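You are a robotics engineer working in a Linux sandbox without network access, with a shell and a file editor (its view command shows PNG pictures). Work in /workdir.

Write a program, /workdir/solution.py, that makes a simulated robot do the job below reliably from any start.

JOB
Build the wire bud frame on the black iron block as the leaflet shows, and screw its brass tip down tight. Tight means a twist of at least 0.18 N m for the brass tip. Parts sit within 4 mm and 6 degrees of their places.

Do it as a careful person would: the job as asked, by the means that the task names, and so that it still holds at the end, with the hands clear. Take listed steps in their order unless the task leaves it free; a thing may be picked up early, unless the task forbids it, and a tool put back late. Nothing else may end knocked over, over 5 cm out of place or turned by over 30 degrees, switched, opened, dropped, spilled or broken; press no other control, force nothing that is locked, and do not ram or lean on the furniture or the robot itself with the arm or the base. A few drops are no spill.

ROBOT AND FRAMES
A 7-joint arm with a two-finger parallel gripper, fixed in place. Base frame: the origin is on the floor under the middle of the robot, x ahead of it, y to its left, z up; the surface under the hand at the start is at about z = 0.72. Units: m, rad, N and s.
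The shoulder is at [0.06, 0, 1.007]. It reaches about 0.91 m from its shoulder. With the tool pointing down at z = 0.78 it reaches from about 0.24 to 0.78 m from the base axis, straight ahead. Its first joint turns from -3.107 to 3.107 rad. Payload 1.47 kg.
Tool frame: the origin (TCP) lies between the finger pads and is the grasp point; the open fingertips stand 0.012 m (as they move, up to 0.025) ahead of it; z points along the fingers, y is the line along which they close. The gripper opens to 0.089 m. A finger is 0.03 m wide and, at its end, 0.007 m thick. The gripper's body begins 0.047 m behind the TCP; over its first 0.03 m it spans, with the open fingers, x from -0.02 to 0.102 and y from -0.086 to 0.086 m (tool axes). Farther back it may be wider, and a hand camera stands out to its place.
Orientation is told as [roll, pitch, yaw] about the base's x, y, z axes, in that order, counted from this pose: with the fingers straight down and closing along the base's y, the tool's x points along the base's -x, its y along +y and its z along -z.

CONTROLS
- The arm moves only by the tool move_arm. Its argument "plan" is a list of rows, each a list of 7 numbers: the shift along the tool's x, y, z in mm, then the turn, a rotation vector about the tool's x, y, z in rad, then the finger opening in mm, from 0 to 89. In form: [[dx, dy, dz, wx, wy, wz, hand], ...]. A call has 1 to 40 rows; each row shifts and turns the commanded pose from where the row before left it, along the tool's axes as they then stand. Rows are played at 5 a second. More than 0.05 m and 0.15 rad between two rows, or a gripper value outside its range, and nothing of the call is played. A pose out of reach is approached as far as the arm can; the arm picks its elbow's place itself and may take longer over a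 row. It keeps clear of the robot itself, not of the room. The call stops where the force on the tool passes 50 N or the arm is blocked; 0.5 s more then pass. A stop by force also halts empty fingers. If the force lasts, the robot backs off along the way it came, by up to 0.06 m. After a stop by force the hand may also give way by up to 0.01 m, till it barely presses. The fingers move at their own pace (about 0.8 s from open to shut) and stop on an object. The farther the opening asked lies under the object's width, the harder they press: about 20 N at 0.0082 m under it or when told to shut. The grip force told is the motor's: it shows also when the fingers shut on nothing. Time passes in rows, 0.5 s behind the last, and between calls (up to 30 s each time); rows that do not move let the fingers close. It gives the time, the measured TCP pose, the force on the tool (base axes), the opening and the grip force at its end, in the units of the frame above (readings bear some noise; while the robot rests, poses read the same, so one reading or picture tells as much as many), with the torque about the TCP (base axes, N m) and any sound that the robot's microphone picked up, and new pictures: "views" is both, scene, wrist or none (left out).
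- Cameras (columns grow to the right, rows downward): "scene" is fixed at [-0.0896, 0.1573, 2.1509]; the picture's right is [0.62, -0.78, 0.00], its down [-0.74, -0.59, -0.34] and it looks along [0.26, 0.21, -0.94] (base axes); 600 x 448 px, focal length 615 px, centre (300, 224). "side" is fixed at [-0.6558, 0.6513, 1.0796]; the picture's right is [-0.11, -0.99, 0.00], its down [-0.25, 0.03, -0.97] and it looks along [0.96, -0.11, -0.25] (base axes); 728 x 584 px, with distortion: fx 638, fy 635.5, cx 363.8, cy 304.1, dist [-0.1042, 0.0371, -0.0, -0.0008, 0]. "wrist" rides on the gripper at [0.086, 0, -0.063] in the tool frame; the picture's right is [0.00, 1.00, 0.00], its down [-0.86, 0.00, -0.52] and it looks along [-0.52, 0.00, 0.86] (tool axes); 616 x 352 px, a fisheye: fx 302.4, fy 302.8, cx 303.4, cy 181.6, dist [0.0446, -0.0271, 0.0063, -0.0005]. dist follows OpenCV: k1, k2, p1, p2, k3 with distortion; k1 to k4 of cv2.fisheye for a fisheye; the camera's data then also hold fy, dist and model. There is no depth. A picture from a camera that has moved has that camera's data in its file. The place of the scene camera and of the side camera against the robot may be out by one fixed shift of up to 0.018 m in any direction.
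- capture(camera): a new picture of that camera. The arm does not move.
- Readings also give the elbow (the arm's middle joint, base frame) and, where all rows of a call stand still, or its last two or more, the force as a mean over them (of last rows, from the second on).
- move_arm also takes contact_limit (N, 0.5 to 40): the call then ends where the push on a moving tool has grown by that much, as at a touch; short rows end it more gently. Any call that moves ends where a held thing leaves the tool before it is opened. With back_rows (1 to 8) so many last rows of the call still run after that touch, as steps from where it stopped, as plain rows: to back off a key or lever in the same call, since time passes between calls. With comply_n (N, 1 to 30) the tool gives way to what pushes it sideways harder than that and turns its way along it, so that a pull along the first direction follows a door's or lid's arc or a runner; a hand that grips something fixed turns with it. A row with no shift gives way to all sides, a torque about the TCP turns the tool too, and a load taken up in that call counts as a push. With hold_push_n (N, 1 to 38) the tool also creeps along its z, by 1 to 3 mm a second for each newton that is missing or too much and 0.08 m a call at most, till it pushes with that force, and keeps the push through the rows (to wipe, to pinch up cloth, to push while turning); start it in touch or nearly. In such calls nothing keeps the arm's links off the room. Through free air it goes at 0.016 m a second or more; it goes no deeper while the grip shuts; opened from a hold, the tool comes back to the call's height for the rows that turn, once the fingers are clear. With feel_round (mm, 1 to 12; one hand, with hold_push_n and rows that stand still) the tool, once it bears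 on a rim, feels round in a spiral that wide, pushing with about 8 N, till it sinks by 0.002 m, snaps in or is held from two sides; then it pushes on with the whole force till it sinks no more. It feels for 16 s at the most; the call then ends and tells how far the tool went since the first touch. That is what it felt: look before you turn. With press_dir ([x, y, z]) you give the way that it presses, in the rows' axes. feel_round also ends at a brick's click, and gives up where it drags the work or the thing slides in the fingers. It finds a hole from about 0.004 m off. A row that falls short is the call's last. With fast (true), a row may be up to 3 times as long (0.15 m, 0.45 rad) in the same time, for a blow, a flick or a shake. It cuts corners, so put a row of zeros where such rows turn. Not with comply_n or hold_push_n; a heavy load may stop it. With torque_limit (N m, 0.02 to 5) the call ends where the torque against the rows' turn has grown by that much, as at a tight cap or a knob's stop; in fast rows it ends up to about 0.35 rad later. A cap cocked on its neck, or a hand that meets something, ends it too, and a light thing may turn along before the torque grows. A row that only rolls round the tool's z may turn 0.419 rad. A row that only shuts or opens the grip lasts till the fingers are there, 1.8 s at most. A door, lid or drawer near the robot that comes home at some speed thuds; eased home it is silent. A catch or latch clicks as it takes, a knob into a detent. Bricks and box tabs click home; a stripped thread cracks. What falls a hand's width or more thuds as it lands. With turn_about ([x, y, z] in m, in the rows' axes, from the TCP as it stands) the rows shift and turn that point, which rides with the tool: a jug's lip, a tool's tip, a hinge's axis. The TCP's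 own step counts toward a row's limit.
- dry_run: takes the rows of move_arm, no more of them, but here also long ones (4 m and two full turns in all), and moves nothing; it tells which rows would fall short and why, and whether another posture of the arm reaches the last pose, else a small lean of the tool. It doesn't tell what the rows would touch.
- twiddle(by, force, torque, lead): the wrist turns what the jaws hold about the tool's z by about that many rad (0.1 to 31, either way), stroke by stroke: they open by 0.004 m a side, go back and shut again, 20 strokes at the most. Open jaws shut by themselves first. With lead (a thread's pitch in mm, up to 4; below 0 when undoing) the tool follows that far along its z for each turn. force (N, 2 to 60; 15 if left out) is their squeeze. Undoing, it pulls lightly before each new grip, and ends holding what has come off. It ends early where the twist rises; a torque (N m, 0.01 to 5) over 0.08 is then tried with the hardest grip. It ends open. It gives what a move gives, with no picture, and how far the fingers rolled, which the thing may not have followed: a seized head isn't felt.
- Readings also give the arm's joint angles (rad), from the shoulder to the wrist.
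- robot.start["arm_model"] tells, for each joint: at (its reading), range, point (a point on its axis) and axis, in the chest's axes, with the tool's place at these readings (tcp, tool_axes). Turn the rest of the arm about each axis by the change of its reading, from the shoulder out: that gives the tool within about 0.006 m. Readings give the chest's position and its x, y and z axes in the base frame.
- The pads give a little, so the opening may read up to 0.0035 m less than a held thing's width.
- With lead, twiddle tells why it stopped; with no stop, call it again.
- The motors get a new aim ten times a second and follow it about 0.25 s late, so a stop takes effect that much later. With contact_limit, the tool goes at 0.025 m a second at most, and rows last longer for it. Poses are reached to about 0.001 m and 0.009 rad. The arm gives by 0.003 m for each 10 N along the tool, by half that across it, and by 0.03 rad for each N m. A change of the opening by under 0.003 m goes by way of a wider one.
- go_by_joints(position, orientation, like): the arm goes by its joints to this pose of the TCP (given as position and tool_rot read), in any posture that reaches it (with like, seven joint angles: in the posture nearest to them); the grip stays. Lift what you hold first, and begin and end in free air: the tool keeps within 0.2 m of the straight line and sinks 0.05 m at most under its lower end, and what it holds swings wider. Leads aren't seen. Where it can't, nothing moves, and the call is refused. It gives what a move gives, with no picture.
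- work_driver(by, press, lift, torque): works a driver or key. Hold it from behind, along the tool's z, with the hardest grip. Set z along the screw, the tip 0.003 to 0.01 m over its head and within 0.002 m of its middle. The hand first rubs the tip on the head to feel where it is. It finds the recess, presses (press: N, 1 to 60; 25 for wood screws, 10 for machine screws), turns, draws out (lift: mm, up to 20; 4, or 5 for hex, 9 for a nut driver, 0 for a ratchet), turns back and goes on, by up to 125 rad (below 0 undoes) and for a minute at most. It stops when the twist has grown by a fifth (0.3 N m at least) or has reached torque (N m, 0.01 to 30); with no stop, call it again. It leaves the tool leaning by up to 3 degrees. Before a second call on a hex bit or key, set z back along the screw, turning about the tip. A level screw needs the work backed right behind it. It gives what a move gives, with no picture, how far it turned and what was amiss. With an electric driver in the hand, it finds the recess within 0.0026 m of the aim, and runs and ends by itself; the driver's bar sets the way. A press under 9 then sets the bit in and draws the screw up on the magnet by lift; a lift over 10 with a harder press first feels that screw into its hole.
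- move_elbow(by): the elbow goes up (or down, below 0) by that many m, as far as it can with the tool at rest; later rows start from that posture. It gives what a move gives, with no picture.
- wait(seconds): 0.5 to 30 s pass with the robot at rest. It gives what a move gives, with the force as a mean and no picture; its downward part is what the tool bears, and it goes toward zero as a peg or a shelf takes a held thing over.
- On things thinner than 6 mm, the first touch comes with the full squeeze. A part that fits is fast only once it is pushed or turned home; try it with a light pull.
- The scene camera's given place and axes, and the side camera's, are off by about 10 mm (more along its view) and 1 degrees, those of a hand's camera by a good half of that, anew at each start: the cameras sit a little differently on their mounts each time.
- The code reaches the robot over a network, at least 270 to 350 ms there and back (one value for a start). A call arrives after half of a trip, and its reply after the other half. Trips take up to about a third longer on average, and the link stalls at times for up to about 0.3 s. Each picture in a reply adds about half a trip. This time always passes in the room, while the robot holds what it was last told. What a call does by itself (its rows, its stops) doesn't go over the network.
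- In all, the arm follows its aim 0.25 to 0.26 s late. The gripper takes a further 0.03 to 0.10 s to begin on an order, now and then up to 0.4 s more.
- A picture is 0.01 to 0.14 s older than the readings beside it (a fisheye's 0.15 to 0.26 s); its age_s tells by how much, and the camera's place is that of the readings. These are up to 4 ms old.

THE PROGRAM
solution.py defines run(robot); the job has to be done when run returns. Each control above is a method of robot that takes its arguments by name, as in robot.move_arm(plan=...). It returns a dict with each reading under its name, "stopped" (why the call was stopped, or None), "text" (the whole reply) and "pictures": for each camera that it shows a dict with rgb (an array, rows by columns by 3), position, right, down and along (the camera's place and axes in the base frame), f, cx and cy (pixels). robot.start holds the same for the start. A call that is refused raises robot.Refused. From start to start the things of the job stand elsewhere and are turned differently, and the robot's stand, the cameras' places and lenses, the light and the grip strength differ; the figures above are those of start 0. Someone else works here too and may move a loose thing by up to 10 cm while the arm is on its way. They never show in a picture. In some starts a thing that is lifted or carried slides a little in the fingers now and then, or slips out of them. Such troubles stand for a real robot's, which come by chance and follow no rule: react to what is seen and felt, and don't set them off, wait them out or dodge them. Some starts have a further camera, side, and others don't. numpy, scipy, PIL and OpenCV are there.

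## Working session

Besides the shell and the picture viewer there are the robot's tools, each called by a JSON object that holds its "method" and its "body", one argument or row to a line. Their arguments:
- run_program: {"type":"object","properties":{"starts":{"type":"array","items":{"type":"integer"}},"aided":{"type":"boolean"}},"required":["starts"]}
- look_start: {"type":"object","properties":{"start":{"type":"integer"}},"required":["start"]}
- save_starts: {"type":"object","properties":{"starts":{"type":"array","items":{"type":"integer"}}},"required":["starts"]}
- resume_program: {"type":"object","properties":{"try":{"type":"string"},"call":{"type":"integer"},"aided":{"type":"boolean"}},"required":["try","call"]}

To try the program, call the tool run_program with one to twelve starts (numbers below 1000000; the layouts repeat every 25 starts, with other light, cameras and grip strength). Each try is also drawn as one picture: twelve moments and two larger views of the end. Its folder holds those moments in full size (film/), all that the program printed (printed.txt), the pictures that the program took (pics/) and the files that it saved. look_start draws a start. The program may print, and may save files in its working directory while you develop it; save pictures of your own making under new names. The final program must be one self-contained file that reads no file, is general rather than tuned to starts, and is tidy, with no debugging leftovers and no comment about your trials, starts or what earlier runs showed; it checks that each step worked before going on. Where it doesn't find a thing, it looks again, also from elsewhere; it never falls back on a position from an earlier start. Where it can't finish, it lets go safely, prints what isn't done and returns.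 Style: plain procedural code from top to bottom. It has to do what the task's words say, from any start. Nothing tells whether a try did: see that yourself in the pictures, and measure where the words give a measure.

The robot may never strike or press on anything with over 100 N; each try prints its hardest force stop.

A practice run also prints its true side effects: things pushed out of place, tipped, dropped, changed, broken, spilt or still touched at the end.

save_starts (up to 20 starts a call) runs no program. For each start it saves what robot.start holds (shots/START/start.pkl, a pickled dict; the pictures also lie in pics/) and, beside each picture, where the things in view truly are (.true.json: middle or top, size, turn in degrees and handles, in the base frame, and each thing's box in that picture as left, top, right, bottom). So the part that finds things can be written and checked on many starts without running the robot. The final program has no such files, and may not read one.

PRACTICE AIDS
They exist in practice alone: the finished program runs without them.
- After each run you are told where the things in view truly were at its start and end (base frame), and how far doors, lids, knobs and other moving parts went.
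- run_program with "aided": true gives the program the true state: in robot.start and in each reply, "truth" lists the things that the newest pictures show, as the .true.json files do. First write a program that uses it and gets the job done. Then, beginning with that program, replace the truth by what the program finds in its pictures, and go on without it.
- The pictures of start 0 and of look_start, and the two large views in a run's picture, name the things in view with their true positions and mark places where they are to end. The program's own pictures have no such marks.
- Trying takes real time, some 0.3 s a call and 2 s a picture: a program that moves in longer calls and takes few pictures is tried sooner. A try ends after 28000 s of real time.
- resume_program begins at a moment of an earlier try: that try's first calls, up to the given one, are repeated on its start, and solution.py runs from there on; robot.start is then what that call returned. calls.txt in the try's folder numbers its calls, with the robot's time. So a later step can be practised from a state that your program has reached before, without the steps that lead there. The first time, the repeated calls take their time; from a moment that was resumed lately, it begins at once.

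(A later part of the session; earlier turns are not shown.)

```bash
cd /workdir && cat src/l_ribs.py src/m_fallen.py src/z_run.py
```

```text
# ---------------------------------------------------------------- the ribs

def on_rib(foot, axes, offsets):
    """A point of a rib, given its foot and the axes of a tool that would grip it squarely."""
    return foot + offsets[0] * axes[:, 0] - offsets[1] * axes[:, 2]


def rib_tilt(stand):
    """How far the newest picture shows the rib in a slot or a holder to tilt outward; None if it shows none."""
    axes = upright(stand.yaw)
    expected = on_rib(stand.foot, axes, RIB_PRONG)
    seen, contrast = prong_end(wrist_picture(), expected + 0.008 * axes[:, 0], axes[:, 0], axes[:, 1], 0.017, 0.006)
    note('look', (seen - expected) @ axes * 1000, contrast)
    return float((seen - expected) @ axes[:, 0] / 0.064) if contrast > 0.85 else None


def rib_grip(stand, tilt=0.0):
    """The tool pose that grips the rib in a slot or a holder."""
    axes = turn(heading(stand.yaw + np.pi / 2) * tilt) @ upright(stand.yaw)
    return within_reach(on_rib(stand.foot, axes, RIB_GRIP), axes, 0.642)


def grip_rib(stand, tilt=0.0):
    """Comes down over a standing rib and shuts the fingers on it. True if they hold it."""
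    S.opening = 28.0
    place, axes = rib_grip(stand, tilt)
    play(arc(S.pose, within_reach(at_height(place, clear_height()), axes)))
    elbow_up()
    S.tag = 'down'
    if not play(carry(np.zeros(3), [place], axes, limit=0.642)):
        return False
    S.tag = 'closed'
    fingers(0.0, 3, views="wrist")
    return 1.5 < gap() < 5.0


def let_go_of_rib():
    fingers(16.0, 2)
    rise()


def stands_upright(stand):
    """Checks by eye, and in doubt by touch, that a rib stands in a slot or a holder; rights it if it is wedged."""
    missed = False
    for _ in range(5):
        S.tag = 'over'
        look_from(within_reach(at_height(rib_grip(stand)[0], clear_height()), upright(stand.yaw)))
        tilt = None if missed else rib_tilt(stand)
        stand.filled = True
        if tilt is not None and abs(tilt) < 0.045:
            return True
        missed = not grip_rib(stand, tilt or 0.0)
        felt = 0.0 if missed else rib_tilt(stand) or 0.0
        if abs(felt) >= 0.045:
            S.tag = 'right'
            play(line(S.pose, rib_grip(stand, (tilt or 0.0) - felt), 0.006))
        let_go_of_rib()
        if abs(felt) < 0.045 and not (missed and tilt):
            stand.filled = not missed
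            return stand.filled
    raise Unfinished("a rib does not stand upright")


def held_prong():
    """Where the held rib's lowest prong ends, along the tool's x; None if it is not seen."""
    place, axes = reading()
    expected = place + axes @ np.array([RIB_PRONG[0] - RIB_GRIP[0], 0.0, RIB_GRIP[1] - RIB_PRONG[1]])
    seen, contrast = prong_end(wrist_picture(), expected, axes[:, 0], axes[:, 1], 0.014, 0.002)
    note('prong', (in_tool(seen) - in_tool(expected)) * 1000, contrast)
    return in_tool(seen)[0] if contrast > 0.6 else None


def carry_rib(foot, stand):
    """Lifts the gripped rib and brings it just over a slot or a holder, a little outward of it."""
    beside = stand.foot + stand.depth * UP + 0.025 * heading(stand.yaw)
    high = S.block[2] + RIB_HEIGHT + 0.011
    S.tag = 'lift'
    poses = line(S.pose, (S.pose[0] + 0.024 * UP, S.pose[1]), 0.008)
    poses += carry(foot, [at_height(where(foot), high)], S.pose[1], poses[-1])
    poses += arc(poses[-1], holding(foot, at_height(beside, high), upright(stand.yaw)))
    poses += carry(foot, [beside + 0.040 * UP], upright(stand.yaw), poses[-1], 0.64)
    if not play(poses, still=3, views="wrist") or gap() < 1.0:
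        raise Lost


def lower_foot(foot, stand, depth, force=3.0):
    """Lowers the rib's foot to a depth under the mouth of a slot, or until it meets something. Gives its depth."""
    mouth = stand.foot[2] + stand.depth
    S.tag = 'push'
    step = 0.045 if S.rib_width == RIB_THICKNESS else MM
    move(S.pose[0] - (where(foot)[2] - mouth + depth) * UP, step=step, contact_limit=force)
    if gap() < S.opening + 1.0:
        raise Lost
    return mouth - where(foot)[2]


def feel_sag(foot, axes, stand):
    """Touches the rib's foot down beside a slot. Gives how much lower it hangs than was thought."""
    beside = stand.foot + stand.depth * UP + 0.007 * heading(stand.yaw + np.pi / 2)
    play(carry(foot, [beside + 0.040 * UP], axes, limit=0.643))
    sag = 0.5 * MM - lower_foot(foot, stand, 0.008, 2.0)
    move(S.pose[0] + 0.005 * UP, still=2, views="wrist")
    return sag


def goes_home(foot, stand):
    """Tries the rib's foot on the slot below it and pushes it home; if it does not go in, lifts it again."""
    depth = lower_foot(foot, stand, stand.depth + 0.004)
    note('depth', depth * 1000, gap())
    if depth < 0.005:
        move(S.pose[0] + (depth + 0.005) * UP, still=2, views="wrist")
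    elif depth < stand.depth - 0.003:
        lower_foot(foot, stand, stand.depth + 0.002, 6.0)
    return depth >= 0.005


def insert_rib(foot, before, stand):
    """Feels for the slot with the foot of a rib that may have slid in the fingers. True if the rib went in.

    before is where the prong was seen when the rib was gripped.
    """
    outward, aside = heading(stand.yaw), heading(stand.yaw + np.pi / 2)
    mouth, slid = stand.foot + stand.depth * UP, 0.0
    sag = max(0.0, feel_sag(foot, upright(stand.yaw), stand))
    for along, across in SLOT_PROBES:
        now = held_prong()
        slid = slid if before is None or now is None else now - before
        shift = 1.6 * (slid - 0.26 * sag) * (max(abs(slid), sag / 3) > 0.7 * MM) + along * MM
        point = foot + [shift, 0.0, sag]
        axes = turn(aside * max(0.0, shift - 0.002) / RIB_GRIP[1]) @ upright(stand.yaw)
        target = mouth + across * MM * aside
        S.tag = 'aim'
        play(carry(point, [target + 0.005 * UP], axes, limit=0.643), still=2)
        aim(point, target, outward)
        miss = target - where(point)
        note('probe', along, across, 'slid', slid * 1000, 'sag', sag * 1000, 'shift', shift * 1000, 'miss', np.array([miss @ outward, miss @ aside]) * 1000)
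        if goes_home(point, stand):
            return True
    return False


def move_rib(source, target):
    """Takes the rib from one slot or holder to another. Where it falls on the way, that is noted."""
    for _ in range(3):
        if not stands_upright(source):
            return
        S.fallen, S.rib_width = source.foot, RIB_THICKNESS
        if grip_rib(source):
            foot, before = in_tool(source.foot) * [1, 0, 1], held_prong()
            try:
                carry_rib(foot, target)
                if not insert_rib(foot, before, target):
                    source.filled = False
                    return lay_rib_down((foot - upright(0.0).T @ RIB_FOOT, upright(0.0).T))
            except Lost:
                note('LOST', S.reply['text'].splitlines()[-1][:50], S.reply['position'], [(t['centre'], t['tilt']) for t in S.reply.get('truth') or [] if t['name'] == 'wire rib' and t['tilt'] > 2])
                S.fallen = where(foot)
            else:
                S.tag = 'open'
                source.filled, S.fallen = False, target.foot
                let_go_of_rib()
                stands_upright(target)
                return
        let_go_of_rib()
    source.filled = False


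def set_ribs():
    """Fills the slots from the far side to the near one, each from the next holder on its own side."""
    disturbed = False
    for _ in range(60):
        empty = [index for index, slot in enumerate(S.slots) if not slot.filled]
        full = [index for index, holder in enumerate(S.holders) if holder.filled]
        if len(full) < len(empty):
            disturbed = True
            recover_rib()
        elif empty:
            move_rib(S.holders[min(full, key=lambda index: ((index - empty[0]) % 2, index))], S.slots[empty[0]])
        elif not disturbed or all([stands_upright(slot) for slot in S.slots]):
            return
    raise Unfinished("not all ribs stand in their slots")


# ---------------------------------------------------------------- a fallen rib

def find_rib():
    """Looks for the loose rib where it fell, then all along the table, and notes its pose. Gives the pictures."""
    last, finds = S.poses.pop(RIB.name, None), []
    fall = at_height(S.fallen + 0.06 * heading(table_yaw()), table_height() + 0.03)
    places = sorted((on_table(0.04, leftward) + 0.03 * UP for leftward in span(0.36, 0.18)),
                    key=lambda place: np.linalg.norm(place - fall))
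    for attempt, place in enumerate([None] * bool(last) + [fall, fall] + places):
        score, pose, pictures = RIB.match, last, []
        if place is not None:
            S.tag = 'ribsearch'
            yaws = bearing(place) + np.array([2.0, 0.7, -0.7, -2.0]) + 0.5 * (attempt % 2)
            pictures = [look_from(viewpoint(place, 0.36, yaw, 0.55, clear_height())) for yaw in yaws]
            score, pose = spot_rib(pictures, place, 0.26)
            note('ribsearch', score, pose[0] * 1000, pose[1][:, 1])
        if score > 0.6 * RIB.match:
            S.tag = 'ribstereo'
            pictures += two_views(pose[0], RIB, 0.3)
            score, pose = fit_rib(pictures, rough_rib(pictures, pose)[1])
            note('ribstereo', score, pose[0] * 1000, pose[1][:, 1], pose[1][:, 2])
            again = any(np.linalg.norm(placed(*pose, RIB.points) - other, axis=1).max() < 0.006 for other in finds)
            if score > RIB.match * (0.7 if again else 1.0):
                S.poses[RIB.name], S.fallen = pose, pose[0]
                return pictures
            finds.append(placed(*pose, RIB.points))
    raise Unfinished("a rib has fallen and was not found")


def rib_choices(pose, width):
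    """Ways to take a loose rib by its edges or by its faces, like grip_choices; those cost less that can stand it up.

    The fingers have to reach well past round wires, while the foot's square edges hold at once.
    """
    way = -np.sign(pose[1][2, 1]) * pose[1][:, 1] if abs(pose[1][2, 1]) < 0.995 else -UP
    for outward, upward, slant in RIB_HOLDS:
        point = pose[0] + pose[1] @ (RIB_FOOT + np.array([outward, 0, upward]) * MM)
        if width == RIB_THICKNESS:
            for angle in span(np.pi, np.pi / 12):
                for camera_side in (0, np.pi):
                    square = pose[1] @ turn([0, angle, 0]) @ upright(camera_side)
                    yield point, square, 0.0, 4 + 3 * abs(angle) + 25 * (abs(angle) > 0.9 or upward < 100)
        elif slant is not None:
            point += way * (-MM if upward < 24 else 2 * MM)
            for camera_side in (1, -1):
                across = unit(np.cross(way, camera_side * pose[1] @ [np.sin(slant), 0, np.cos(slant)]))
                for lean in span(0.6, 0.1):
                    awkward = camera_side < 0 or upward < 100 or lean > 0.05
                    yield (point, np.stack([np.cross(across, way), across, way], 1), lean,
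                           10 * abs(lean) + 8 * abs(slant) + 20 * awkward)


def plan_rib_grip(stands=None):
    """The cost and the tool pose of the best grip on the loose rib, among the given standing ribs; opens for it."""
    pose = S.poses[RIB.name]
    others = np.vstack([obstacles(RIB, stands), placed(*pose, RIB.points)])
    cost, grip, width = min(((*best_grip(RIB, rib_choices(pose, width), width, others), width)
                             for width in (RIB_WIDTH, RIB_THICKNESS)), key=lambda plan: plan[0])
    S.opening, S.rib_width = open_for(width), width
    return cost, grip


def tool_for(held, pose):
    """The tool pose that puts a held part into a pose."""
    axes = pose[1] @ held[1].T
    return pose[0] - axes @ held[0], axes


def in_the_way(grip, stand):
    """Whether a rib in a slot or a holder would hinder the hand on its way down to a pose."""
    places = grip[0] + np.arange(0.0, 0.25, 0.03)[:, None] * UP
    return cost_of_points(placed(*standing(stand), RIB.points), places, np.tile(grip[1], (len(places), 1, 1)),
                          np.full(len(places), S.rib_width + 22)).max() >= BLOCKED


def overlap(upper, lower):
    """Whether some of the upper points lie straight over the lower ones."""
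    offsets = upper[:, None] - lower
    return bool(((np.linalg.norm(offsets[..., :2], axis=-1) < 0.007) & (offsets[..., 2] > -0.003)).any())


def best_stand(held):
    """The slot or holder into which a rib so held is best put, with the others that have to be empty for it."""
    best = BLOCKED, None, []
    for stand in S.slots + S.holders:
        place, axes = tool_for(held, standing(stand))
        cost = hindrance(place[None], axes[None], S.rib_width + 12, obstacles(RIB, []), (0.03, 0.07, 0.14, 0.2))[0]
        if cost < BLOCKED:
            empty = [other for other in S.slots + S.holders if other is stand or in_the_way((place, axes), other)]
            cost += 25 * sum(other.filled for other in empty) + 3 * (-axes[2, 2] < 0.5) * (abs(wrap(
                angle_of(axes[:, 2]) - bearing(place))) < 0.4)
            best = min(best, (cost, stand, empty), key=lambda plan: plan[0])
    note('stand', best[0], best[1] and best[1].foot * 1000, [other.filled for other in best[2]])
    return best[1:]


def make_room(stand, keep_empty):
    """Moves a standing rib to a slot or a holder that is not needed empty and is clear of the loose rib."""
    loose = placed(*S.poses[RIB.name], RIB.points)
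    for target in S.slots + S.holders:
        if (not target.filled and not any(target is other for other in keep_empty)
                and cKDTree(loose).query(placed(*standing(target), np.vstack([RIB.points, RIB_FOOT])))[0].min() > 0.03):
            fallen = S.fallen
            move_rib(stand, target)
            S.fallen = fallen
            return
    raise Unfinished("there is no room to stand a fallen rib up")


def over_everything(held):
    """A height of the tool at which the held rib clears the frame however it is turned."""
    return S.block[2] + 0.25 + np.linalg.norm(placed(*held, np.vstack([RIB.points, RIB_FOOT])), axis=1).max()


def see_held_rib(held):
    """Checks that the loose rib is still in the fingers, and measures in the newest picture how it sits there now."""
    if gap() < S.opening + 1.0:
        raise Lost
    place, axes = reading()
    pictures, pivot = [wrist_picture()], (place + axes @ [0.0, 0.0, 0.015], axes)
    pose = place + axes @ held[0], axes @ held[1]
    flat = S.rib_width == RIB_THICKNESS
    shifts, tilts = ([0.002, 0.0, 0.002], [0.0, 0.02, 0.0]) if flat else ([0.002, 0.001, 0.001], [0.03, 0.03, 0.03])
    score, (centre, turned) = fit_part(pictures, RIB, pose, shifts, tilts, pivot)
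    note('heldrib', score, (in_tool(centre) - held[0]) * 1000, np.degrees(turn_of(axes.T @ turned @ held[1].T)), gap())
    return (in_tool(centre), axes.T @ turned) if score > 0.25 and not flat else held


def back_off(height):
    """Lets the loose rib go, draws the fingers off it, and goes up to a height and back to the plain posture."""
    S.tag = 'backoff'
    fingers(S.rib_width + 12, 3)
    move(S.pose[0] - 0.035 * S.pose[1][:, 2], step=0.012)
    play(carry(np.zeros(3), [at_height(S.pose[0], height)], S.pose[1]))
    plain = within_reach(S.pose[0], upright(bearing(S.pose[0])))
    play(arc(S.pose, plain))
    go_by_joints(*plain)


def rib_beds():
    """Poses in which a rib may be laid down, each with its cost and the holders that it needs empty."""
    for side, (_, yaw) in S.boards.items():
        for face in (-1, 1):
            flat = turn(UP * yaw) @ turn([0, np.pi / 2, 0]) @ turn(UP * face * np.pi / 2)
            for spot in RIB_PROPS:
                axes = turn(heading(yaw + np.pi / 2) * RIB_PROPPED_SLOPE) @ flat
                prop = at_height(on_board(side, *spot), table_height() + HOLDER_HEIGHT)
                yield 0.0, (prop - axes @ (RIB_FOOT + RIB_PROPPED_AT), axes), [h for h in S.holders if h.side == side]
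            for spot in RIB_BEDS:
                for way in (-1, 1):
                    yield 60.0, (on_board(side, *spot), turn(UP * way * np.pi / 2) @ flat), []


def best_bed(held, per_rib):
    """The tool pose for laying down a rib so held, and the holders to empty for it, at that cost for each filled one."""
    plans = []
    for cost, bed, holders in rib_beds():
        others = obstacles(RIB, S.slots if holders else None)
        lean = lean_and_roll(*tool_for(held, bed))[0]
        excess = max(0.0, np.linalg.norm(lean) - 0.7)
        centre, axes = swung(bed, bed[0], -unit(lean) * excess)
        points = placed(centre, axes, np.vstack([RIB.points, RIB_FOOT]))
        place, tool = tool_for(held, (centre + ((ground(points) - points[:, 2]).max() + 0.006) * UP, axes))
        middle = placed(*bed, RIB_FOOT + np.array([[0.026, 0.0, 0.107]]))
        cost += (hindrance(place[None], tool[None], S.rib_width + 12, others)[0] + 40 * excess
                 + min(30.0, hindrance(middle + 0.02 * UP, upright(angle_of(bed[1][:, 2]))[None], 53.0, others)[0])
                 + crowding(cKDTree(others[:, :2]).query(points[:, :2])[0].min() - 0.003, 0.02)
                 + per_rib * sum(holder.filled for holder in holders))
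        plans.append((cost, (place, tool), holders))
    note('bed', np.sort([plan[0] for plan in plans])[:4], min(plans, key=lambda plan: plan[0])[1][0] * 1000)
    return min(plans, key=lambda plan: plan[0])[1:]


def lay_rib_down(held):
    """Lays the held rib down as flat as the grip allows, to take it anew from there."""
    height = over_everything(held)
    play(carry(np.zeros(3), [at_height(S.pose[0], height)], S.pose[1]))
    (place, axes), _ = best_bed(held, 10 * BLOCKED)
    S.tag = 'laydown'
    play(arc(S.pose, within_reach(at_height(place, height), axes)))
    play(carry(np.zeros(3), [place + 0.03 * UP], axes, limit=0.645))
    move(S.pose[0] - 0.036 * UP, step=0.003, contact_limit=3.0, views="wrist")
    S.poses[RIB.name], S.fallen = (where(held[0]), reading()[1] @ held[1]), where(held[0])
    back_off(clear_height() + 0.05)


def feel_into(held, stand):
    """Feels for a slot or a holder with the foot of a rib that was taken as it lay. True if the rib went in."""
    outward, aside = heading(stand.yaw), heading(stand.yaw + np.pi / 2)
    for along, twist in WIDE_ROUNDS:
        held = see_held_rib(held)
        foot, axes = held[0] + held[1] @ RIB_FOOT, turn(UP * twist) @ tool_for(held, standing(stand))[1]
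        play(carry(foot, [at_height(stand.foot, where(foot)[2] + 0.003)], axes))
        sag = feel_sag(foot, axes, stand)
        foot = foot - sag * axes.T @ UP
        for across in WIDE_PROBES:
            aim(foot, stand.foot + (along * outward + across * aside) * MM, outward)
            note('wide', along, across, 'sag', sag * 1000)
            if goes_home(foot, stand):
                return True
    return False


def stand_rib_up(held):
    """Lifts the loose rib and stands it in a slot or a holder; where that cannot be done, lays it down anew."""
    height = over_everything(held)
    S.tag = 'riblift'
    poses = line(S.pose, within_reach(S.pose[0] + 0.03 * UP, S.pose[1], 0.645), 0.008)
    play(poses + carry(np.zeros(3), [at_height(S.pose[0], height)], S.pose[1], poses[-1], 0.645), still=3, views="wrist")
    held = see_held_rib(held)
    stand, empty = best_stand(held)
    if stand and not any(other.filled for other in empty):
        place, axes = tool_for(held, standing(stand))
        S.tag = 'ribturn'
        play(arc(S.pose, within_reach(at_height(place, height), axes)), still=3, views="wrist")
        if feel_into(held, stand):
            S.fallen = stand.foot
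            back_off(height)
            measure_boards()
            stands_upright(stand)
            return
    lay_rib_down(held)


def measure_boards():
    """Looks at the boards again, which are light enough to be shifted by a grip on what lies on them."""
    rise()
    S.opening = 10.0
    for side in S.boards:
        measure_board(side)


def recover_rib():
    """Takes one step toward having the loose rib stand again: makes room for the hand, or takes the rib."""
    measure_boards()
    find_small_parts()
    pictures = find_rib()
    pose = S.poses[RIB.name]
    cost, grip = plan_rib_grip()
    if cost >= BLOCKED:
        cost, grip = plan_rib_grip([])
    if cost >= BLOCKED:
        raise Unfinished("a rib has fallen where the hand cannot take it")
    held = grip[1].T @ (pose[0] - grip[0]), grip[1].T @ pose[1]
    empty = best_stand(held)[1] or best_bed(held, 4.0)[1]
    empty = [stand for stand in S.slots + S.holders if in_the_way(grip, stand)
             or overlap(placed(*standing(stand), RIB.points), placed(*pose, RIB.points))] + empty
    for stand in empty:
        if stand.filled:
            note('make room', stand.foot * 1000)
            return make_room(stand, empty)
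    grip = approach(RIB, pictures, plan_rib_grip)
    if grip and close_on(grip, S.rib_width):
        centre, axes = S.poses.pop(RIB.name)
        held = in_tool(centre), reading()[1].T @ axes
        try:
            stand_rib_up(held)
        except Lost:
            note('LOST loose', S.reply['position'])
            S.fallen = where(held[0])
            play(carry(np.zeros(3), [at_height(S.pose[0], over_everything(held))], S.pose[1]))
            back_off(S.pose[0][2])


# ---------------------------------------------------------------- the job

def find_small_parts():
    """Makes sure that the places of the cup and the tip are known, so that the hand can keep clear of them."""
    for part in (CUP, TIP):
        if part.name not in S.poses:
            find_part(part)


def stand_clear():
    """Sets down whatever is still in the fingers, and takes the hand up and away from the work."""
    S.pose = reading()
    if gap() > S.opening + 1.0:
        move(S.pose[0] - 0.35 * UP, contact_limit=3.0)
        fingers(min(89.0, gap() + 12), 3)
    play(carry(np.zeros(3), [at_height(S.pose[0], max(S.pose[0][2], 1.13))], S.pose[1]))


def run(robot):
    S.robot, S.reply, S.opening, S.mount = robot, robot.start, 89.0, np.zeros(6)
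    S.boards, S.poses, S.missed = {}, {}, []
    S.pose = reading()
    shape_parts()
    remaining = ["ribs"] + [part.name for part in PARTS]
    try:
        survey()
        set_ribs()
        remaining.pop(0)
        find_small_parts()
        for part in PARTS:
            set_part(part)
            remaining.pop(0)
        print("The frame is built and its tip is tight.")
    except (Unfinished, robot.Refused) as trouble:
        note('UNFINISHED', trouble)
        print(f"Stopped: {trouble}. Not done: {', '.join(remaining)}.")
    stand_clear()
```

```bash
cd /workdir && cat src/c_cam.py src/d_block.py src/e_board.py src/f_prong.py src/g_parts.py
```

```text
# ---------------------------------------------------------------- pictures

def wrist_picture():
    """The newest picture of the hand's camera, tied to the tool's measured place, with the fingers blanked out."""
    place, axes = reading()
    picture = dict(S.reply["pictures"]["wrist"], tool=place)
    smooth = cv2.GaussianBlur(picture["rgb"].astype(np.float32), (0, 0), 0.7)
    red, green, blue, _ = shares(smooth)
    picture["tone"] = np.sqrt(smooth + 10)
    yellow = ((1 - blue / red).clip(0) * ramp(green / red, 1.75, 1.35)).astype(np.float32)
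    closed = cv2.morphologyEx(yellow, cv2.MORPH_CLOSE, cv2.getStructuringElement(cv2.MORPH_ELLIPSE, (11, 11)))
    picture["yellow"] = np.maximum(yellow, closed * ramp(smooth[..., 0], 150, 200))
    for box in box_points(hand_boxes(np.array([gap()])))[0, :4]:
        for finger in (box[box[:, 1] > 0], box[box[:, 1] < 0]):
            if len(finger):
                outline = cv2.convexHull(project(picture, placed(place, axes, finger)).round().astype(np.int32))
                cv2.fillConvexPoly(picture["tone"], outline, (np.nan,) * 3)
    return picture


def camera(picture, mount=None):
    """Place and axes of the hand's camera, with the error of its mount taken out."""
    mount = S.mount if mount is None else mount
    axes = Rotation.from_matrix(np.stack([picture["right"], picture["down"], picture["along"]], 1)).as_matrix()
    return picture["tool"] + axes @ (CAMERA_AT @ CAMERA_AXES + mount[:3]), axes @ turn(mount[3:])


def project(picture, points, mount=None):
    """Pixels (column, row) at which the fisheye shows these points."""
    place, axes = camera(picture, mount)
    local = (points - place) @ axes
    radius = np.hypot(local[..., 0], local[..., 1]) + 1e-12
    angle = np.arctan2(radius, local[..., 2])
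    bent = angle * (1 + np.polyval([*picture["dist"][::-1], 0], np.minimum(angle, 1.5) ** 2)) / radius
    return np.stack([picture["f"] * local[..., 0] * bent + picture["cx"],
                     picture["fy"] * local[..., 1] * bent + picture["cy"]], -1)


def look_up(picture, pixels, layer):
    """The picture's values at a two-dimensional array of pixels; NaN outside the picture."""
    return cv2.remap(np.asarray(picture[layer], np.float32), pixels.astype(np.float32), None, cv2.INTER_LINEAR,
                     borderMode=cv2.BORDER_CONSTANT, borderValue=(np.nan,) * 3)


def sample(picture, points, layer="rgb"):
    return look_up(picture, project(picture, points), layer)


def patch(centre, yaw, along, across):
    """A level grid of points, indexed by the offsets along yaw and to the left of it."""
    return centre + along[:, None, None] * heading(yaw) + across[None, :, None] * heading(yaw + np.pi / 2)


def span(half, step):
    count = int(round(half / step))
    return np.arange(-count, count + 1) * step


def shares(colours):
    """Red, green and blue as parts of their sum, and the brightness."""
    total = colours.sum(-1) + 3.0
    return (colours[..., 0] + 1) / total, (colours[..., 1] + 1) / total, (colours[..., 2] + 1) / total, total / 3


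def ramp(value, low, high):
    return np.nan_to_num(np.clip((value - low) / (high - low), 0, 1))


def correlate(image, kernel):
    return cv2.filter2D(image.astype(np.float32), -1, kernel.astype(np.float32), borderType=cv2.BORDER_CONSTANT)


# ---------------------------------------------------------------- seeing the block

def spot_block(picture, centre, half):
    """Best match of the grey disc with eight dark slots near centre: score, middle of its top, yaw."""
    step = 1.5 * MM
    points = patch(centre, 0.0, span(half, step), span(half, step))
    red, green, blue, light = shares(sample(picture, points))
    light = np.nan_to_num(light)
    closed = cv2.morphologyEx(light, cv2.MORPH_CLOSE, np.ones((7, 7), np.uint8))
    dark = np.minimum((closed - light) / (closed + 10), 0.5)
    grey = ramp(np.maximum(red, green) - blue, 0.10, 0.05) * ramp(closed, 200, 150) * ramp(closed, 8, 16)
    x, y = np.meshgrid(span(0.066, step), span(0.066, step), indexing="ij")
    radius, angle = np.hypot(x, y), np.arctan2(y, x)
    disc = (radius < 0.064).astype(float)
    greyness = correlate(grey, disc / disc.sum())
    best = (0.0, centre, 0.0)
    for yaw in np.arange(-22.5, 22.5, 3.0) * np.pi / 180:
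        aside = radius * np.abs(np.sin(wrap(angle - yaw, np.pi / 4)))
        slots = np.exp(-(aside / 0.0018) ** 2) * (np.abs(radius - SLOT_MIDDLE) < 0.0165)
        plain = disc * (aside > 0.004)
        score = correlate(dark, slots / slots.sum() - plain / plain.sum()) * greyness ** 2
        peak = np.unravel_index(score.argmax(), score.shape)
        if score[peak] > best[0]:
            best = (float(score[peak]), points[peak], yaw)
    return best


def slot_pixels(picture, block, yaw):
    """The middles of the slots that lie in plain view: pairs of slot number and pixel."""
    along, across = span(0.023, 0.25 * MM), span(0.008, 0.25 * MM)
    middle = np.abs(along) < 0.010
    found = []
    for slot in range(8):
        way = yaw + slot * np.pi / 4
        centre = block + SLOT_MIDDLE * heading(way)
        light = sample(picture, patch(centre, way, along, across)).mean(-1)
        if np.isnan(light).any():
            continue
        dark = 1 - light / np.median(light)
        profile = dark[middle].mean(0)
        if profile.max() < 0.35 or dark.min() < -0.45:
            continue
        weight = np.clip(profile - 0.3 * profile.max(), 0, None)
        aside = weight @ across / weight.sum()
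        lengthwise = dark[:, np.abs(across - aside) < MM].mean(1)
        weight = np.clip(lengthwise / max(np.median(lengthwise[middle]), 0.01), 0.25, 0.75) - 0.25
        if abs(weight.sum() * 0.5 * MM - 0.033) < 0.003:
            outward = weight @ along / weight.sum()
            found.append((slot, project(picture, centre + outward * heading(way) + aside * heading(way + np.pi / 2))))
    return found


def slot_misses(sights, block, yaw, mount):
    misses = [project(picture, block + SLOT_MIDDLE * heading(yaw + slot * np.pi / 4), mount) - pixel
              for picture, slot, pixel in sights]
    return np.ravel(misses)


def fit_mount(pictures):
    """Finds the camera's mount and the block together; gives the number of slots used and their scatter."""
    guesses = [spot_block(picture, S.block, 0.11)[1:] for picture in pictures]
    for _ in range(3):
        sights = []
        for picture, (block, yaw) in zip(pictures, guesses):
            sights += [(picture, *seen) for seen in slot_pixels(picture, block, S.yaw + wrap(yaw - S.yaw, np.pi / 4))]
        if len(sights) < 12:
            return len(sights), np.inf

        def misses(x):
            return np.r_[slot_misses(sights, x[6:9], x[9], x[:6]), x[:6] * 10]

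        fit = least_squares(misses, np.r_[S.mount, S.block, S.yaw], x_scale=MM, loss="soft_l1", f_scale=0.3)
        S.mount, S.block, S.yaw = fit.x[:6], fit.x[6:9], fit.x[9]
        guesses = [(S.block, S.yaw)] * len(pictures)
    return len(sights), float(np.std(fit.fun))


# ---------------------------------------------------------------- seeing the boards and the leaflet

def table_height():
    return S.block[2] - BLOCK_HEIGHT


def cloth_and_wood(colours):
    """How much each colour looks like the green cloth, and like the dull brown of a board."""
    red, green, _, light = shares(colours)
    return ramp(green - red, 0.04, 0.12), ramp(green - red, 0.06, 0.02) * ramp(light, 150, 110)


def spot_board(picture, side):
    """Best match of a brown board on the cloth, left (1) or right (-1) of the block: score, middle, yaw."""
    step = 4 * MM
    centre = at_height(S.block, table_height() + BOARD_HEIGHT)
    x, y = np.meshgrid(span(0.115, step), span(0.205, step), indexing="ij")
    outside = np.maximum(np.abs(x) - BOARD_HALF[0], np.abs(y) - BOARD_HALF[1])
    inner, border = (outside < -0.002) * np.where(outside > -0.02, 3.0, 1.0), 1.0 * (outside > 0.002)
    best = (0.0, centre, 0.0)
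    for yaw in bearing(S.block) + span(0.8, 0.04):
        points = patch(centre + side * 0.33 * heading(yaw + np.pi / 2), yaw, span(0.26, step), span(0.36, step))
        cloth, wood = cloth_and_wood(sample(picture, points))
        score = correlate(wood - cloth, inner / inner.sum()).clip(0) * correlate(cloth, border / border.sum())
        peak = np.unravel_index(score.argmax(), score.shape)
        if score[peak] > best[0]:
            best = (float(score[peak]), points[peak], yaw)
    return best


def board_edges(picture, centre, yaw, reach):
    """Points on the board's upper edges, where they stand against the cloth, each with its side's number."""
    steps = span(reach, 0.5 * MM)
    eye = camera(picture)[0]
    found = []
    for side in range(4):
        outward = heading(yaw + side * np.pi / 2)
        middle = centre + BOARD_HALF[side % 2] * outward
        if (eye - middle) @ outward > 0:
            continue
        points = patch(middle, yaw + side * np.pi / 2, steps, span(BOARD_HALF[1 - side % 2] - 0.01, 0.005))
        for row, colours in zip(points.swapaxes(0, 1), sample(picture, points).swapaxes(0, 1)):
            inner, outer = colours[:4].mean(0), colours[-4:].mean(0)
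            if np.isnan(colours).any() or cloth_and_wood(inner)[1] < 0.3 or cloth_and_wood(outer)[0] < 0.9:
                continue
            tint = colours[:, 1] - colours[:, 0]
            share = (tint - tint[:4].mean()) / (tint[-4:].mean() - tint[:4].mean())
            within = (1 - ramp(share, 0.2, 0.8)).mean()
            found.append((side, row[0] + (row[-1] - row[0]) * within))
    return found


def fit_board(picture, centre, yaw):
    """Fits the board's outline: its middle, its yaw and the number of edge points that agree."""
    agreeing = 0
    for reach in (0.014, 0.006, 0.005):
        edges = board_edges(picture, centre, yaw, reach)
        if len(edges) < 20:
            return centre, yaw, 0
        sides, points = np.array([edge[0] for edge in edges]), np.array([edge[1] for edge in edges])

        def misses(x):
            outward = heading(x[2] + sides * np.pi / 2)
            edge = ((points - np.r_[x[:2], 0]) * outward).sum(1) - BOARD_HALF[sides % 2] - x[3]
            return np.r_[edge, 0.1 * (x[:2] - centre[:2]), 0.3 * x[3]]

        fit = least_squares(misses, [*centre[:2], yaw, 0], x_scale=MM, loss="soft_l1", f_scale=0.3 * MM)
        centre, yaw = at_height(fit.x, centre[2]), fit.x[2]
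        agreeing = int((np.abs(fit.fun) < MM).sum())
    return centre, yaw, agreeing



def spot_leaflet(pictures):
    """The middle of the leaflet's lower edge and its yaw: where paper begins behind the block's cloth."""
    step = 4 * MM
    x, y = np.meshgrid(span(0.024, step), span(LEAFLET_HALF + 0.04, step), indexing="ij")
    inner = (x > 0) & (np.abs(y) < LEAFLET_HALF)
    kernel = inner / inner.sum() - ~inner / (~inner).sum()
    fits = []
    for yaw in table_yaw() + span(0.3, 0.025):
        points = patch(on_table(0.17, 0.05), yaw, span(0.1, step), span(0.4, step))
        colours = np.array([sample(picture, points) for picture in pictures])
        red, green, _, light = shares(colours)
        paper = ramp(green - red, 0.06, 0.02) * ramp(red - green, 0.06, 0.03) * ramp(light, 50, 80)
        score = correlate(paper.sum(0) / np.maximum(np.isfinite(light).sum(0), 1) - 0.5, kernel)
        fits.append((score.max(), (points[np.unravel_index(score.argmax(), score.shape)], yaw)))
    return best_of(fits)

# ---------------------------------------------------------------- seeing a rib

def prong_end(picture, expected, outward, aside, length, width):
    """Where a rib's lowest prong, seen end-on from above, ends: the point at the expected height, and its contrast.

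    The end is sought within length of the expected point along outward, and within width along aside.
    """
    step = 0.25 * MM
    along, across = span(length + 0.007, step), span(width + 0.003, step)
    points = expected + along[:, None, None] * outward + across[None, :, None] * aside
    colours = ndimage.gaussian_filter(np.nan_to_num(sample(picture, points)), (0, 1.5, 0))
    colours = np.sqrt(colours + 10)
    left, middle, right = colours[:, :-24], colours[:, 12:-12], colours[:, 24:]
    wire = np.minimum(np.linalg.norm(middle - left, axis=2), np.linalg.norm(middle - right, axis=2))
    seen = ramp(wire, 0.4, 1.6)
    total = np.cumsum(seen, 0)
    score = ((total[28:-28] - total[:-56]) - (total[56:] - total[28:-28])) / 28
    score += 0.02 * ndimage.uniform_filter1d(wire, 28, 0)[14:-42]
    row, column = np.unravel_index(score.argmax(), score.shape)
    profile = wire[row + 16:row + 41, column]
    inside = np.median(profile[2:9])
    end = along[row + 22] + step * (ramp(profile[6:], 0.3 * inside, 0.7 * inside).sum() - 0.5)
    weight = np.clip(wire[row + 14:row + 26].mean(0) - 0.5 * inside, 0, None)[max(column - 8, 0):column + 9] + 1e-9
    offset = weight @ across[12:-12][max(column - 8, 0):column + 9] / weight.sum()
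    return expected + end * outward + offset * aside, float(score[row, column])



# ---------------------------------------------------------------- seeing loose parts

def spokes(axes, count):
    """Unit vectors all round each of several axes."""
    first = unit(np.cross(axes, [0.59, 0.47, 0.66]))
    angles = np.arange(count)[:, None] * 2 * np.pi / count
    return first[:, None] * np.cos(angles) + np.cross(axes, first)[:, None] * np.sin(angles)


def circle_edges(picture, centres, axes, radius, count):
    """Points round several circles, and the directions that lead across each circle in the picture."""
    outward = spokes(axes, count)
    points = centres[:, None] + radius * outward
    return points, unit(np.cross(np.cross(axes[:, None], outward), points - camera(picture)[0]))


def silhouette(picture, centres, axes, profile):
    """Points on the outline of a round solid in several poses, with outward directions and weights."""
    outward = spokes(unit(centres - camera(picture)[0]), 20)
    along = (outward * axes[:, None]).sum(-1, keepdims=True)
    across = outward - along * axes[:, None]
    extent = along * profile[:, 0] + np.linalg.norm(across, axis=-1, keepdims=True) * profile[:, 1]
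    farthest = profile[extent.argmax(-1)]
    corners = centres[:, None] + farthest[..., :1] * axes[:, None] + farthest[..., 1:] * unit(across)
    sides = np.roll(corners, -1, 1) - corners
    normals = unit(outward + np.roll(outward, -1, 1))
    lengths = np.abs((sides * unit(np.roll(outward, -1, 1) - outward)).sum(-1))
    points = np.concatenate([corners + sides * share for share in (0.17, 0.5, 0.83)], 1)
    return points, np.tile(normals, (1, 3, 1)), np.tile(lengths / lengths.sum(1, keepdims=True), 3) / 3


def pixel_size(picture, centres):
    return np.linalg.norm(centres.mean(0) - camera(picture)[0]) / picture["f"]


def step_across(picture, points, across):
    """How clearly the colour changes across an outline, from 0 to 1 at each of its points."""
    change = sample(picture, points + across, "tone") - sample(picture, points - across, "tone")
    return np.nan_to_num(np.tanh(np.linalg.norm(change, axis=-1) / 2.0), nan=0.2)


def greyness(tone):
    return ramp(tone[..., 2] / (tone.max(-1) + 0.01), 0.72, 0.85)


def wire_strength(left, wire, right):
    """How clearly a grey wire stands out from the colours on both sides of it, from 0 to 1; NaN where hidden."""
    contrast = np.minimum(np.linalg.norm(wire - left, axis=-1), np.linalg.norm(wire - right, axis=-1))
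    return np.tanh(contrast / 2.5) * greyness(wire)


def wire_match(picture, part, centres, axes):
    """How well a ring in each of these poses follows wires in the picture."""
    points = placed(centres, axes, part.points)
    across = unit(np.cross(placed(0 * centres, axes, part.directions), points - camera(picture)[0]))
    pixels = project(picture, points)
    width = project(picture, points + part.wire * across) - pixels
    clear = 0.7 * width + 1.2 * unit(width)
    left, one, other, right = (look_up(picture, pixels + offset, "tone")
                               for offset in (-clear, -0.2 * width, 0.2 * width, clear))
    return np.nan_to_num(wire_strength(left, (one + other) / 2, right), nan=0.3).mean(1)


def cup_match(picture, centres, axes):
    """How well the cup in each of these poses explains the picture: its hole, its even top, its outline."""
    pixel = pixel_size(picture, centres)
    tops = centres + CUP.half * axes
    hole, rim = (circle_edges(picture, tops, axes, radius, 24) for radius in (0.0047, CUP.profile[-1, 1]))
    outline, outward, weights = silhouette(picture, centres, axes, CUP.profile)
    inner, outer = (np.nan_to_num(sample(picture, tops[:, None] + radius * spokes(axes, 16), "tone"))
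                    for radius in (0.010, 0.016))
    uneven = np.minimum(outer.std(1), 0.5 + 1.5 * np.abs(outer - inner).mean(1))
    even = ramp(uneven.max(-1), 1.6, 0.6) * greyness(outer.mean(1))
    edges = (0.35 * step_across(picture, hole[0], hole[1] * 1.3 * pixel).mean(1)
             + 0.4 * step_across(picture, rim[0], rim[1] * 1.5 * pixel).mean(1)
             + 0.25 * (step_across(picture, outline, outward * 1.5 * pixel) * weights).sum(1))
    return edges * (0.5 + 0.5 * even)


def tip_match(picture, centres, axes):
    """How well the tip's outline in each of these poses parts brass from what is not brass."""
    pixel = pixel_size(picture, centres)
    outline, outward, weights = silhouette(picture, centres, axes, TIP.profile)
    inside, outside = (np.nan_to_num(sample(picture, outline + outward * way * (1.5 * pixel + 0.001), "yellow"))
                       for way in (-1, 1))
    edge = step_across(picture, outline, outward * 1.3 * pixel)
    return (ramp(inside, 0.4, 0.6) * np.tanh((inside - outside) / 0.2) * (0.3 + 0.7 * edge) * weights).sum(1)


def match(pictures, part, centres, axes):
    if part is RIB:
        return rib_match(pictures, centres, axes)
    if part is CUP or part is TIP:
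        solid_match = cup_match if part is CUP else tip_match
        return np.mean([solid_match(picture, centres, axes[..., 2]) for picture in pictures], 0)
    return np.mean([wire_match(picture, part, centres, axes) for picture in pictures], 0)


def best_pose(rating, pose, shifts, tilts, frame, rounds):
    """Searches round a pose, so far along and about the axes of the frame, for the best rating and its pose."""
    random = np.random.default_rng(0)

    def poses(trials):
        steps = np.clip(trials, -3, 3) * np.r_[shifts, tilts]
        centres, axes = swung(pose, frame[0], steps[:, 3:] @ frame[1].T)
        return centres + steps[:, :3] @ frame[1].T, axes

    mean, scatter, best = np.zeros(6), np.eye(6), np.zeros((1, 6))
    for count in [600] + [160] * rounds:
        trials = np.vstack([best, random.multivariate_normal(mean, scatter, count)])
        leaders = trials[np.argsort(0.002 * (trials ** 2).sum(1) - rating(*poses(trials)))[:20]]
        weights = np.linspace(2, 0.1, 20) / 21
        scatter = 0.25 * scatter + 0.75 * np.cov(leaders.T, aweights=weights)
        mean, best = weights @ leaders, leaders[:1]
    centres, axes = poses(best)
    return float(rating(centres, axes)[0]), (centres[0], axes[0])


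def fit_part(pictures, part, pose, shifts, tilts, frame=None, rounds=14):
    """The match and the pose of the part that explain the pictures best; the frame is the part's own by default."""
    return best_pose(lambda *poses: match(pictures, part, *poses), pose, shifts, tilts, frame or pose, rounds)


def fit_resting(pictures, part, pose, shifts, tilts, rounds=14):
    """Like fit_part, for a part that is likely to touch the ground and cannot be in it."""
    def rating(centres, axes):
        points = placed(centres, axes, part.points[::2])
        over = (points[..., 2] - ground(points, -MM)).min(1) - getattr(part, "wire", 0.0) / 2
        return match(pictures, part, centres, axes) - 20 * (np.abs(over) - MM).clip(0, 0.005)

    return best_pose(rating, pose, shifts, tilts, pose, rounds)


def best_of(fits):
    return max(fits, key=lambda fit: fit[0], default=(0.0, None))


def likely_places(picture, part, centre, half):
    """The few places on the table near centre that look most like a round part."""
    step = 1.5 * MM
    points = patch(at_height(centre, table_height() + 0.024), 0.0, span(half, step), span(half, step))
    radius = np.hypot(*np.meshgrid(span(part.radius + 0.012, step), span(part.radius + 0.012, step)))

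    def mean_within(image, inner, outer):
        zone = (radius >= inner) & (radius < outer)
        return correlate(np.nan_to_num(image), zone / zone.sum())

    tone = np.nan_to_num(sample(picture, points, "tone"))
    if part is TIP:
        brass = ramp(sample(picture, points, "yellow"), 0.47, 0.67)
        score = mean_within(brass, 0, 0.011) - mean_within(brass, 0.020, 0.025)
    elif part is CUP:
        green = tone[..., 1]
        face = mean_within(green, 0.008, 0.016)
        uneven = np.sqrt(np.abs(mean_within(green ** 2, 0.008, 0.016) - face ** 2))
        hole = np.abs(face - mean_within(green, 0, 0.003))
        score = np.tanh(hole / 3) * ramp(uneven, 1.5, 0.2) * mean_within(greyness(tone), 0.008, 0.016) ** 2
    else:
        ridge = cv2.morphologyEx(tone[..., 2], cv2.MORPH_TOPHAT, np.ones((7, 7), np.uint8))
        score = mean_within(np.tanh(ridge / 2) * greyness(tone), part.radius - 0.003, part.radius + 0.003)
    score *= ground(points) < table_height() + HOLDER_HEIGHT + MM
    peaks = np.argwhere((score == ndimage.maximum_filter(score, 13)) & (score > 0.15))
    return [points[tuple(peak)] for peak in sorted(peaks, key=lambda peak: -score[tuple(peak)])[:3]]


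def spot_round_part(pictures, part, centre, half):
    """The match and the pose of a ring, the cup or the tip, if it lies on the table near centre."""
    places = []
    for place in (place for picture in pictures for place in likely_places(picture, part, centre, half)):
        if all(np.linalg.norm(place - other) > 0.008 for other in places):
            places.append(place)
    drop = 0.010 if part is CUP else 0.004
    _, pose = best_of(fit_part(pictures, part, (place - drop * UP, np.eye(3)), [0.004, 0.004, 0.005], [0.12, 0.12, 0],
                               rounds=6) for place in places)
    if pose is None:
        return 0.0, None
    tilt = 0.25 if part is TIP else 0.003 / part.radius
    guesses = [pose, (pose[0], np.eye(3))]
    if part is TIP:
        lying = at_height(pose[0], ground(pose[0]) + TIP.radius)
        guesses += [(lying, axes_about(unit(aside - 0.15 * UP))) for aside in circle(1.0, 0.0, 8)[1:]]
    return best_of(fit_resting(pictures, part, guess, [0.003] * 3, [tilt, tilt, 0]) for guess in guesses)
```

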